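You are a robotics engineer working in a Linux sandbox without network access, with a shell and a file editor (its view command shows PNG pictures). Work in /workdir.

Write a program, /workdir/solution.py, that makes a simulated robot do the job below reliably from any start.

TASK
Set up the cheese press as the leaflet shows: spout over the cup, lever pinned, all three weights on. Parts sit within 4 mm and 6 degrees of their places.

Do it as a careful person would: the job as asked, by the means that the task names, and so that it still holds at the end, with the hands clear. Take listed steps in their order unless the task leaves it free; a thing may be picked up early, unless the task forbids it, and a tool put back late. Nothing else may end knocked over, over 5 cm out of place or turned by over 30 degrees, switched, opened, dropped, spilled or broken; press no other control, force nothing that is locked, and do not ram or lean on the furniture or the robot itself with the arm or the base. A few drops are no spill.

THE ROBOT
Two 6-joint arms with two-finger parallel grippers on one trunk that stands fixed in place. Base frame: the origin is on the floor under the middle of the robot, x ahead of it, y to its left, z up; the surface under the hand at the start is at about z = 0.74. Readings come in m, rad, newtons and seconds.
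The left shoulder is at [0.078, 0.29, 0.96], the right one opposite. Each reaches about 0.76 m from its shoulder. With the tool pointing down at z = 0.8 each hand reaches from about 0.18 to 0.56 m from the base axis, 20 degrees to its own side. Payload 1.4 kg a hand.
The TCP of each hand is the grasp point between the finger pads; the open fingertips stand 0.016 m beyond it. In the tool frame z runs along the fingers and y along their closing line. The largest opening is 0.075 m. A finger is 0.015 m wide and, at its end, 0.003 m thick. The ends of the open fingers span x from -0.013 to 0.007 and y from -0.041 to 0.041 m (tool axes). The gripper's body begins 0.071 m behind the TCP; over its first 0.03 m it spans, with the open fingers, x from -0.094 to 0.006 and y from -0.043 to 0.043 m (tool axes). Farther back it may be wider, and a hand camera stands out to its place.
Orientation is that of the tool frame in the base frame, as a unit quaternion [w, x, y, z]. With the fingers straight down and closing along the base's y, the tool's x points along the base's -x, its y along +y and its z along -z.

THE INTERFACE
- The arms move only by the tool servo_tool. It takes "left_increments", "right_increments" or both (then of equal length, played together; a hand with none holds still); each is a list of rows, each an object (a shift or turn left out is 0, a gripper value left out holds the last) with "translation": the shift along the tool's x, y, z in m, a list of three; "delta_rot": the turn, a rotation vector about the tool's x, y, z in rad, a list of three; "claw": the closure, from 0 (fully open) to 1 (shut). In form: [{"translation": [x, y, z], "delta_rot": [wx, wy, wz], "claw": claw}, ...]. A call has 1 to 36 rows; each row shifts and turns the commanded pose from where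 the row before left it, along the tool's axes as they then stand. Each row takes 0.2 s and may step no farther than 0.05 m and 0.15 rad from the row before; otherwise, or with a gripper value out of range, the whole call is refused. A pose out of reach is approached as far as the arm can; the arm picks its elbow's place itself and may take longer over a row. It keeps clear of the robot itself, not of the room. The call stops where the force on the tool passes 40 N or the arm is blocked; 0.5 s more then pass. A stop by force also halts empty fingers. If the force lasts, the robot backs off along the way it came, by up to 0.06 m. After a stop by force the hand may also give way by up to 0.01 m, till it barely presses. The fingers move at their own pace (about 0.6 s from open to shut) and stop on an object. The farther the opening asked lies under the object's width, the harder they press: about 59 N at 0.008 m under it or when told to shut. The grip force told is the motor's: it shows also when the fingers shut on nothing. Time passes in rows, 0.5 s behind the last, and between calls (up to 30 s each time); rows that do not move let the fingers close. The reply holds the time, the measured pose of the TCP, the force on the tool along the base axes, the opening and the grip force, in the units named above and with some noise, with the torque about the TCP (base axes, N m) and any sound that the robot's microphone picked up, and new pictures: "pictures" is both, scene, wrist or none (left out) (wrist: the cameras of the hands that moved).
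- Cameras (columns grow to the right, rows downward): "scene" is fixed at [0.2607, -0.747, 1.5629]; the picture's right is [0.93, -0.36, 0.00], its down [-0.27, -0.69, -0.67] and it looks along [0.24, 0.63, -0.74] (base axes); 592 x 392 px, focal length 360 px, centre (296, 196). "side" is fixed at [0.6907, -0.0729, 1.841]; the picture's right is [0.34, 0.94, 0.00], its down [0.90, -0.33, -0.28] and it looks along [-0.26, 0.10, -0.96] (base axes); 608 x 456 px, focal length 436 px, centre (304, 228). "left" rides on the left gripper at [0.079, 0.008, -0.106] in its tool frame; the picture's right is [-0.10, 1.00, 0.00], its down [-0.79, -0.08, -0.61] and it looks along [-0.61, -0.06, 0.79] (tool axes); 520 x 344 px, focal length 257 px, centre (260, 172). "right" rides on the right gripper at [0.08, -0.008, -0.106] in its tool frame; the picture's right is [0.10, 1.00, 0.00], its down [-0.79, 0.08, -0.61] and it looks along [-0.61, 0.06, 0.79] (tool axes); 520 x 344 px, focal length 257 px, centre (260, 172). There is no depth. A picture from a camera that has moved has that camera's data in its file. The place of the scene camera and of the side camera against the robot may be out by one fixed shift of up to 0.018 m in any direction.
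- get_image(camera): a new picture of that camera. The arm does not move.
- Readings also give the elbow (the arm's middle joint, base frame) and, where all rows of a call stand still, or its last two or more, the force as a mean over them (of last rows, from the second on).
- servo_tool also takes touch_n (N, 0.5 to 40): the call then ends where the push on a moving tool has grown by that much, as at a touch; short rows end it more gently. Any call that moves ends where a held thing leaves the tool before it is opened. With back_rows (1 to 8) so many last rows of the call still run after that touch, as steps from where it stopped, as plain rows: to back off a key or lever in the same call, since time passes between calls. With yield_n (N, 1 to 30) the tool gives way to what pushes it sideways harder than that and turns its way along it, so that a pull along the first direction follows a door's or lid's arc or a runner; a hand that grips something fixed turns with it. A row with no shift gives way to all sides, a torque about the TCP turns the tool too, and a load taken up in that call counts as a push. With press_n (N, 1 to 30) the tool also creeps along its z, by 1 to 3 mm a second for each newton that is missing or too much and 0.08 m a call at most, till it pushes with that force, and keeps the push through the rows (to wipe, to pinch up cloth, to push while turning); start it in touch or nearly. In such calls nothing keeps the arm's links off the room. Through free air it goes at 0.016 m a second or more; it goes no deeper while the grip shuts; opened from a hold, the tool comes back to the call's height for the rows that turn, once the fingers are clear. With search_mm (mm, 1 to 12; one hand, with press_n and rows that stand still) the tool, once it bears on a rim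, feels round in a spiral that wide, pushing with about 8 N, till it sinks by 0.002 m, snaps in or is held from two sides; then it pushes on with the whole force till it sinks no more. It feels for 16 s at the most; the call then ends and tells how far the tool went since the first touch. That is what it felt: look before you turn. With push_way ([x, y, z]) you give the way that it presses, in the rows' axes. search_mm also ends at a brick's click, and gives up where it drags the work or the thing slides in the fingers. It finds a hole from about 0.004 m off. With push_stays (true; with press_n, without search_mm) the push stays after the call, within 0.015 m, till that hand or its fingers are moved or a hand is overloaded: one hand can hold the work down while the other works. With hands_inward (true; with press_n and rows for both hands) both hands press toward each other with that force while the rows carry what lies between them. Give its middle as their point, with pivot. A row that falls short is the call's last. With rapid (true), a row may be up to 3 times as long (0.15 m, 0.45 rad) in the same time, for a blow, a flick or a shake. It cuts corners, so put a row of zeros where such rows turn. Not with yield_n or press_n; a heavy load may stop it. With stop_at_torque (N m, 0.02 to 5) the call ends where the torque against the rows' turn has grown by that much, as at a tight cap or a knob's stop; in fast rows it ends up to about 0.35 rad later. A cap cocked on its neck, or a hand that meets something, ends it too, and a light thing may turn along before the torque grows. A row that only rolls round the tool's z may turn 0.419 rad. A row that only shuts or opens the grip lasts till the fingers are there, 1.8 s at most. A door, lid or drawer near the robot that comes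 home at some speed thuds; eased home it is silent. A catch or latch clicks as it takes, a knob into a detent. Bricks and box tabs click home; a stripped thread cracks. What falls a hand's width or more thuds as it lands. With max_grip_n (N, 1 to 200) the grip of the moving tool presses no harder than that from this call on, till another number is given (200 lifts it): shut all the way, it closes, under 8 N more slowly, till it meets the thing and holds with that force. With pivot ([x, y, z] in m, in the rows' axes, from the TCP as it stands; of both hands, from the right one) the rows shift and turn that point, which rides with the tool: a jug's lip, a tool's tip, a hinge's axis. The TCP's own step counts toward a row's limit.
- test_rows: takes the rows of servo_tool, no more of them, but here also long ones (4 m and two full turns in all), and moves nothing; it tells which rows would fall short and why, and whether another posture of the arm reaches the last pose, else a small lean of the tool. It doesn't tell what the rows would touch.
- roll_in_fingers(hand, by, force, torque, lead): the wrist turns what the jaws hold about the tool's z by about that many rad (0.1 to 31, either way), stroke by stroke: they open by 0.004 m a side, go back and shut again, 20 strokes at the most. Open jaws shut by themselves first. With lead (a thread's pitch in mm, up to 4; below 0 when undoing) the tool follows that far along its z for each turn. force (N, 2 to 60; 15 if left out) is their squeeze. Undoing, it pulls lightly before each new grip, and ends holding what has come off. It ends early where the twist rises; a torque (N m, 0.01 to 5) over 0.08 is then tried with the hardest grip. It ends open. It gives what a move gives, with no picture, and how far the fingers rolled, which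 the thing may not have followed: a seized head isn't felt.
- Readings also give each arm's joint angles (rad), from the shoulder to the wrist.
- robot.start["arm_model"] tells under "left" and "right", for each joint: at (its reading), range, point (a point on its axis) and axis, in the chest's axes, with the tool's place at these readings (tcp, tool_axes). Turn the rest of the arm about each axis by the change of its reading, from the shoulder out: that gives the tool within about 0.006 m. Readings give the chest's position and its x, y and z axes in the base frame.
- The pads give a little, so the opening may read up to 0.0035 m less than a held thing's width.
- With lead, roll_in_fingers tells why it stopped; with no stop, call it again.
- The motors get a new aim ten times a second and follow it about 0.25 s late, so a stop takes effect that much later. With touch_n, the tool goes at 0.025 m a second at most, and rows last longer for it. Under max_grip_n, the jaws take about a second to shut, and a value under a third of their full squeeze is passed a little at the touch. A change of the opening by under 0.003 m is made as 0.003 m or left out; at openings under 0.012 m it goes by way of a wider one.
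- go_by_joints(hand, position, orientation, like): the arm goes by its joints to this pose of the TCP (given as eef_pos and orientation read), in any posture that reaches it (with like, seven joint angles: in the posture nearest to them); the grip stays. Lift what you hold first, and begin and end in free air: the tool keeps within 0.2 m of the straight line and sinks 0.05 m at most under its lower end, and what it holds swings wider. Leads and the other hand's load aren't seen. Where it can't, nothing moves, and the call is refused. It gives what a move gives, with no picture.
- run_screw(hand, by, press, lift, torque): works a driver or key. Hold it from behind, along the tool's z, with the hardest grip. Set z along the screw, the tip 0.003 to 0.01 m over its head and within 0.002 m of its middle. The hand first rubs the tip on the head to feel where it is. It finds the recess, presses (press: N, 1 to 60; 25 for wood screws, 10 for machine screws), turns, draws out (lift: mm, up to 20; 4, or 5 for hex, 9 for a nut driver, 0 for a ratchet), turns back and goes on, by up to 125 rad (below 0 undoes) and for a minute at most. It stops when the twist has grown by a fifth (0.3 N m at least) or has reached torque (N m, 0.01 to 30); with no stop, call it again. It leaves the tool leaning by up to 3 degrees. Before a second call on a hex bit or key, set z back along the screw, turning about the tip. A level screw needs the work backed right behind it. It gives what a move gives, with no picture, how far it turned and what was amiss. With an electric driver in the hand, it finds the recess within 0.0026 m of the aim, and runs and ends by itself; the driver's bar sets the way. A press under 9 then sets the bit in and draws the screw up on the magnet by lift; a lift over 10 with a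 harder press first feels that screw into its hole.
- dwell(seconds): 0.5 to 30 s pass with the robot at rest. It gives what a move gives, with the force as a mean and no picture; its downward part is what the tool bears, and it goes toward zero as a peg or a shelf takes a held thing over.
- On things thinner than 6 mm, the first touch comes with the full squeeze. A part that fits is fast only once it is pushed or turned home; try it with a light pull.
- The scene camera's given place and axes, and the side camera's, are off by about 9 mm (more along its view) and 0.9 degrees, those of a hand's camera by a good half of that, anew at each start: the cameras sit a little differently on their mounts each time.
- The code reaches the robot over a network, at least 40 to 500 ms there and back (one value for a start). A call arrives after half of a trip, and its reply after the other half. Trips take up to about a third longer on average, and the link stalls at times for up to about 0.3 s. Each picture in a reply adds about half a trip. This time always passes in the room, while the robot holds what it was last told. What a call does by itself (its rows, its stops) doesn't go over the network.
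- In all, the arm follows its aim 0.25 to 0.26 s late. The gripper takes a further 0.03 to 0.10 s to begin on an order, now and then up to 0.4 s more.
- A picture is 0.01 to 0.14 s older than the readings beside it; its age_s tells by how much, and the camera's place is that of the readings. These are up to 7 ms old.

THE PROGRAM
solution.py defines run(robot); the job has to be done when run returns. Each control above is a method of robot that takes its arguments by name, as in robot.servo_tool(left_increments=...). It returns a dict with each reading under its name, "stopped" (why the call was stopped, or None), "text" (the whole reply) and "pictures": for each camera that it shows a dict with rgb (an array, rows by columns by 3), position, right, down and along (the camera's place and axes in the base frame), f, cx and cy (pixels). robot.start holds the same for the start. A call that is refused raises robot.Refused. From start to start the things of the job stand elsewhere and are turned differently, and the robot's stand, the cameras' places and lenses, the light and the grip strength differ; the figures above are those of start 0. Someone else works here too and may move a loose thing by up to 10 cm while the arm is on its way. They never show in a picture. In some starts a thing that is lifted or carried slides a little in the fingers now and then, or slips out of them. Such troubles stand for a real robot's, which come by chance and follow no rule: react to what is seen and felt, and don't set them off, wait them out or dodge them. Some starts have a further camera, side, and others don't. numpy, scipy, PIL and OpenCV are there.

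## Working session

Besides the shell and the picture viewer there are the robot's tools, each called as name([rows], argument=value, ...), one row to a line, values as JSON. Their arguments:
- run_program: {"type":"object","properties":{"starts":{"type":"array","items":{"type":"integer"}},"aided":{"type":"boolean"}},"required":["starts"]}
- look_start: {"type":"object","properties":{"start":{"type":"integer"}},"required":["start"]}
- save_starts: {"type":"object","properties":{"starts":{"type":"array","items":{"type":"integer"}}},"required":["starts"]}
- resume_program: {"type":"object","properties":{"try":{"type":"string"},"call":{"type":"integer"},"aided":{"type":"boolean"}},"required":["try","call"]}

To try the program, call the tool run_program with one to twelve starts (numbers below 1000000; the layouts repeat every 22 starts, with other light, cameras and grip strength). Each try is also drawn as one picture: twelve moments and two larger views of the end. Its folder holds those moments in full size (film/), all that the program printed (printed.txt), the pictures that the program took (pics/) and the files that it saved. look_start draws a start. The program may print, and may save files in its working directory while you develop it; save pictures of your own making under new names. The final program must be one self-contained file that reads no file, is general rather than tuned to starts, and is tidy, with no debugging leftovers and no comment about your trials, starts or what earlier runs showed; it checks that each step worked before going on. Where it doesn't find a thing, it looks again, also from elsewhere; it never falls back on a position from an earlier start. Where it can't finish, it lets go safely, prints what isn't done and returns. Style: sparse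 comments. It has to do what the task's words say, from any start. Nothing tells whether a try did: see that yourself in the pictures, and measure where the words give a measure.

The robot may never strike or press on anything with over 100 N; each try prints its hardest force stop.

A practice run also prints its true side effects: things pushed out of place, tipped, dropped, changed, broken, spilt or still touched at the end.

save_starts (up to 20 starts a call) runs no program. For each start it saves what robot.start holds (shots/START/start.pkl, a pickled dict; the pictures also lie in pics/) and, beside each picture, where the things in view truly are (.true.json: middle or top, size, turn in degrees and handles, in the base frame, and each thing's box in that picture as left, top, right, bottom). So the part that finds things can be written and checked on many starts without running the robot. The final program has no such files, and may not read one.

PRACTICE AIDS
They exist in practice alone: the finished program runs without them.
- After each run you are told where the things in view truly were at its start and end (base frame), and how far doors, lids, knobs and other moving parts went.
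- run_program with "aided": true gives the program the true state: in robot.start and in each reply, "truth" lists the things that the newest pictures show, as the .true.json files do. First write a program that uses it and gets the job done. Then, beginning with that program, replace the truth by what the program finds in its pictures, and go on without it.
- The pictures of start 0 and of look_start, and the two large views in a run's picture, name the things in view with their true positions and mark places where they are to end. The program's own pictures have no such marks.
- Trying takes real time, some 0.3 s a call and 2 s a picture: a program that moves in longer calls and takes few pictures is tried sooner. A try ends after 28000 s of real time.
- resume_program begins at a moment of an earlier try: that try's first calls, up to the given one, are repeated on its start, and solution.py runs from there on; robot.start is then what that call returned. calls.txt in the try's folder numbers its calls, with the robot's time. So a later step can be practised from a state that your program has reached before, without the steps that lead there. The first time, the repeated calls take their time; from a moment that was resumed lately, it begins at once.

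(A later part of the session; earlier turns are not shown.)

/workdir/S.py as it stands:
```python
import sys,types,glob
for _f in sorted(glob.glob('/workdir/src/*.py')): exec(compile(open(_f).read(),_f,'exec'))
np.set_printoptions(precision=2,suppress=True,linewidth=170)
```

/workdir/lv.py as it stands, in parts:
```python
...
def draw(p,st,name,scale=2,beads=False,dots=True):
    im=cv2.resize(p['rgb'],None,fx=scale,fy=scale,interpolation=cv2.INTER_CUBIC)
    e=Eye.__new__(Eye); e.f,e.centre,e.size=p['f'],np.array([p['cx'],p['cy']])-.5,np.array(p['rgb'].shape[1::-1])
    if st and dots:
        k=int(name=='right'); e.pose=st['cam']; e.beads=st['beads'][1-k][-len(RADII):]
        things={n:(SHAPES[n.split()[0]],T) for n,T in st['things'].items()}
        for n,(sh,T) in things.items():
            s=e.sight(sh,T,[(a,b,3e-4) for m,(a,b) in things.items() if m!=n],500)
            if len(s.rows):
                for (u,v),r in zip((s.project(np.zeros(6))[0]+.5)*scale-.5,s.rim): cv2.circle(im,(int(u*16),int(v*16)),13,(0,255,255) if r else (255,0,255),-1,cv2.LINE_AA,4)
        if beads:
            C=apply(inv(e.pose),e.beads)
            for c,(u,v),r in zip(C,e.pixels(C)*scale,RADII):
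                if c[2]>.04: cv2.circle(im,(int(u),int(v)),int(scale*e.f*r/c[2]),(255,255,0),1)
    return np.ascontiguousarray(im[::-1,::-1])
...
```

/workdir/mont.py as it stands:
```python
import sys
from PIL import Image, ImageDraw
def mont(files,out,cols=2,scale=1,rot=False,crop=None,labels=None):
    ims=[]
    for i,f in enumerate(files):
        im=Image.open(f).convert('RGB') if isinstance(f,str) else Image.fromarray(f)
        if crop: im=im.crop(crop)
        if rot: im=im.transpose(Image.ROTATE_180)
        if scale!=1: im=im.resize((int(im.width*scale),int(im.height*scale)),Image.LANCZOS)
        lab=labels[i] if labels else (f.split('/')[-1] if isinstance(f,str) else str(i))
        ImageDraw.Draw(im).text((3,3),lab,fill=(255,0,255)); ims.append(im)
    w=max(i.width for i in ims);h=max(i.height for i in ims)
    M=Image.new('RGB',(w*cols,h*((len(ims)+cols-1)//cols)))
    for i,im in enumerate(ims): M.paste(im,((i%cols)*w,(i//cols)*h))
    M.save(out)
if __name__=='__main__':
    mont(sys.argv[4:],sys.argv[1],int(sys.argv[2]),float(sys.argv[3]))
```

```bash
cd /workdir && export OMP_NUM_THREADS=1; sed -i "s/e.beads=st\['beads'\]\[1-k\]\[-len(RADII):\]/e.beads=np.resize(st['beads'][1-k][::-1],(len(RADII),3))[::-1]/" lv.py; i=0; for p in "016_start111 626" "018_start132 265" "020_start176 245" "022_start195 362" "023_start211 334" "026_start222 587"; do python lv.py $p s=1.2; cp v/lv.png v/ax$i.png; i=$((i+1)); done; python mont.py v/m.png 2 1 v/ax[0-5].png; for p in "018_start132 265" "020_start176 245" "022_start195 362"; do set -- $p; awk -v n=$2 '$1>=n-4 && $1<=n+22' runs/$1/log.txt | grep -v glide | cut -c1-150; echo; done
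```

```text
 261  497.6     grip right 0.0 -> 13.6 mm 59 N 
 263  499.7     look r bas?0(2.7 -8.5 -0.2) lev:87(2.1 -9.6 -2.3) rac:77 wei:98(0.4 -8.7 -0.3) wei:90(0.4 -9.5 -0.4) 
 263  499.7   plan lever: fit cost 1.5 right (0.439 -0.347 0.807) pitch 30 
 263  499.7   FIT lever right
 264  505.6     travel right (0.479 -0.082 0.993) pitch 31 
 265  505.6     look r bas:86(2.7 -8.4 -0.2) lea:98 bar:71(2.9 -7.7 -0.5) pan:67(2.9 -8.2 -0.4) lev:74(3.1 -8.7 -2.2) pos:60(2.8 -8.0 -0.1) 
 266  511.4     travel left (0.467 0.154 1.026) pitch 27 
 268  512.7     look r bas:86(2.6 -8.4 -0.2) lea:98 bar:71(2.8 -7.8 -0.5) pan:61(2.8 -8.2 -0.4) lev:76(3.0 -8.4 -2.2) pos:69(2.7 -7.9 -0.1) 
 269  512.7     look l bas:74(2.4 -8.3 -0.2) lea:91 bar:74(2.6 -7.6 -0.5) pan:74(2.7 -8.1 -0.4) lev:92(2.6 -8.8 -0.8) pos:73(2.6 -7.8 -0.1) 
 278  524.9     slide True gap 1.2 off [ 0.2 -0.   0.  -0.1 -0.5 -0.5] F [-0.4  0.4  0. ] 
 279  526.5       shove F [array([ 0.6, -0.6,  1.4])] 
 280  527.7       press (1.5,) gap -0.6 off [-0.3  0.4 -0.6  3.7 -3.1 -0.1] F [-0.6  0.6  0.3] 
 282  528.8     look r bas:89(2.4 -8.3 -0.2) lea:98 bar:76(2.6 -7.5 -0.5) pan:64(2.7 -8.0 -0.4) lev:69(2.3 -8.5 -2.0) pos:75(2.6 -7.8 -0.1) 
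 283  528.8     look l bas:79(2.6 -8.2 -0.2) lea:92 bar:69(2.7 -7.5 -0.5) pan:74(2.8 -8.0 -0.4) lev:86(2.8 -8.4 0.4) pos:78(2.8 -7.8 -0.1) 
 283  528.8     enter True gap 1.1 off [ 0.1  0.3 -1.8 11.5 -8.9  2.4] F [-3.7 -1.4 -1.6] 
 285  532.0     grip right 45.6 -> 45.6 mm 0 N 
 287  533.9     look r bas:79(2.6 -8.2 -0.2) lea:99 bar:73(2.7 -7.5 -0.5) pan:67(2.8 -8.0 -0.4) lev:82(3.1 -7.0 2.0) pos:67(2.8 -7.8 -0.1) 

 243  458.8     grip right 0.0 -> 13.5 mm 59 N 
 245  460.9     look r bas?0 lev:80 rac:71 wei:92 wei:88 
 245  460.9   plan lever: fit cost 1.5 right (0.440 -0.350 0.807) pitch 30 
 245  460.9   FIT lever right
 246  467.6     travel right (0.482 -0.088 0.993) pitch 30 
 247  467.6     look r bas:81 lea:98 bar:69 mol:59 pan:43 lev:67 
 248  472.8     travel left (0.454 0.159 1.027) pitch 26 
 250  473.9     look r bas:81 lea:98 bar:55 pan:47 lev:65 pos:70 
 251  473.9     look l bas:79 lea:96 bar:91 pan:56 lev:91 plu:79 
 258  484.3     slide True gap 0.8 off [ 1.1  0.9 -0.7  4.  -4.9  0.9] F [-0.7 -0.1  0.5] 
 259  485.8       shove F [array([-1.5,  1.2,  1.8])] 
 260  487.3       press (1.5,) gap 0.1 off [ 0.7  1.2 -1.3  8.3 -2.2  3.1] F [-0.8  0.3  0.6] 
 262  488.4     look r bas:79 lea:98 bar:62 pan:58 lev:56 pos:62 
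 263  488.4     look l bas:87 lea:93 bar:86 pan:62 lev:93 plu:60 
 263  488.4     enter True gap 2.4 off [ 0.8  1.2 -2.2 14.3 -4.6  4. ] F [-1.   0.1 -1.5] 
 265  491.9     grip right 45.5 -> 45.5 mm 0 N 
 267  493.8     look r bas:73 lea:97 bar:53 pan:60 lev:72 pos:60 

 360  682.9     grip right 0.0 -> 13.5 mm 50 N 
 361  682.9     look l bas:72 lea:82 bar:73 pan:70 lev:77 pin:85 
 362  682.9     look r bas:90 lea:89 bar:76 pan:67 lev:62 pos:74 pin?0 
 367  688.4     look l bas:75 lea:81 bar:75 pan:72 lev:80 pin:90 
 368  688.4     look r bas:90 lea:99 bar:75 pan:76 lev:70 pos:86 pin?0 
 372  694.2     slide True gap 19.6 off [-0.   0.   0.1 -0.5 -5.7  2.7] F [-1.9  1.5 -1.5] 
 374  696.5     grip right 46.0 -> 45.5 mm 0 N 
 376  703.1     travel right (0.402 -0.085 0.999) pitch 36 
 377  703.1     look l bas:82 lea:83 bar:77 pan:81 lev:76 pin:94 
 378  703.1     look r bas:88 lea:90 bar:79 pan:64 lev:95 pos:67 pin:83 
 378  703.1   threaded True gap 19.5 off [-0.   0.   0.3  0.3 -2.4  1.6] F [-0.9  1.  -1. ] [3.0s]
 381  708.0     slide True gap -0.4 off [ 0.   0.2  0.1 -1.5  1.3 -0.9] F [-3.2  0.4 -0.3] 
 382  709.2       shove F [array([-4.3, -0.1,  0.9])] 
 383  710.5       press (1.5,) gap -0.7 off [ 0.   1.  -0.6  8.7  5.5 -3.5] F [-4.3  3.5 -2.1] 
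```

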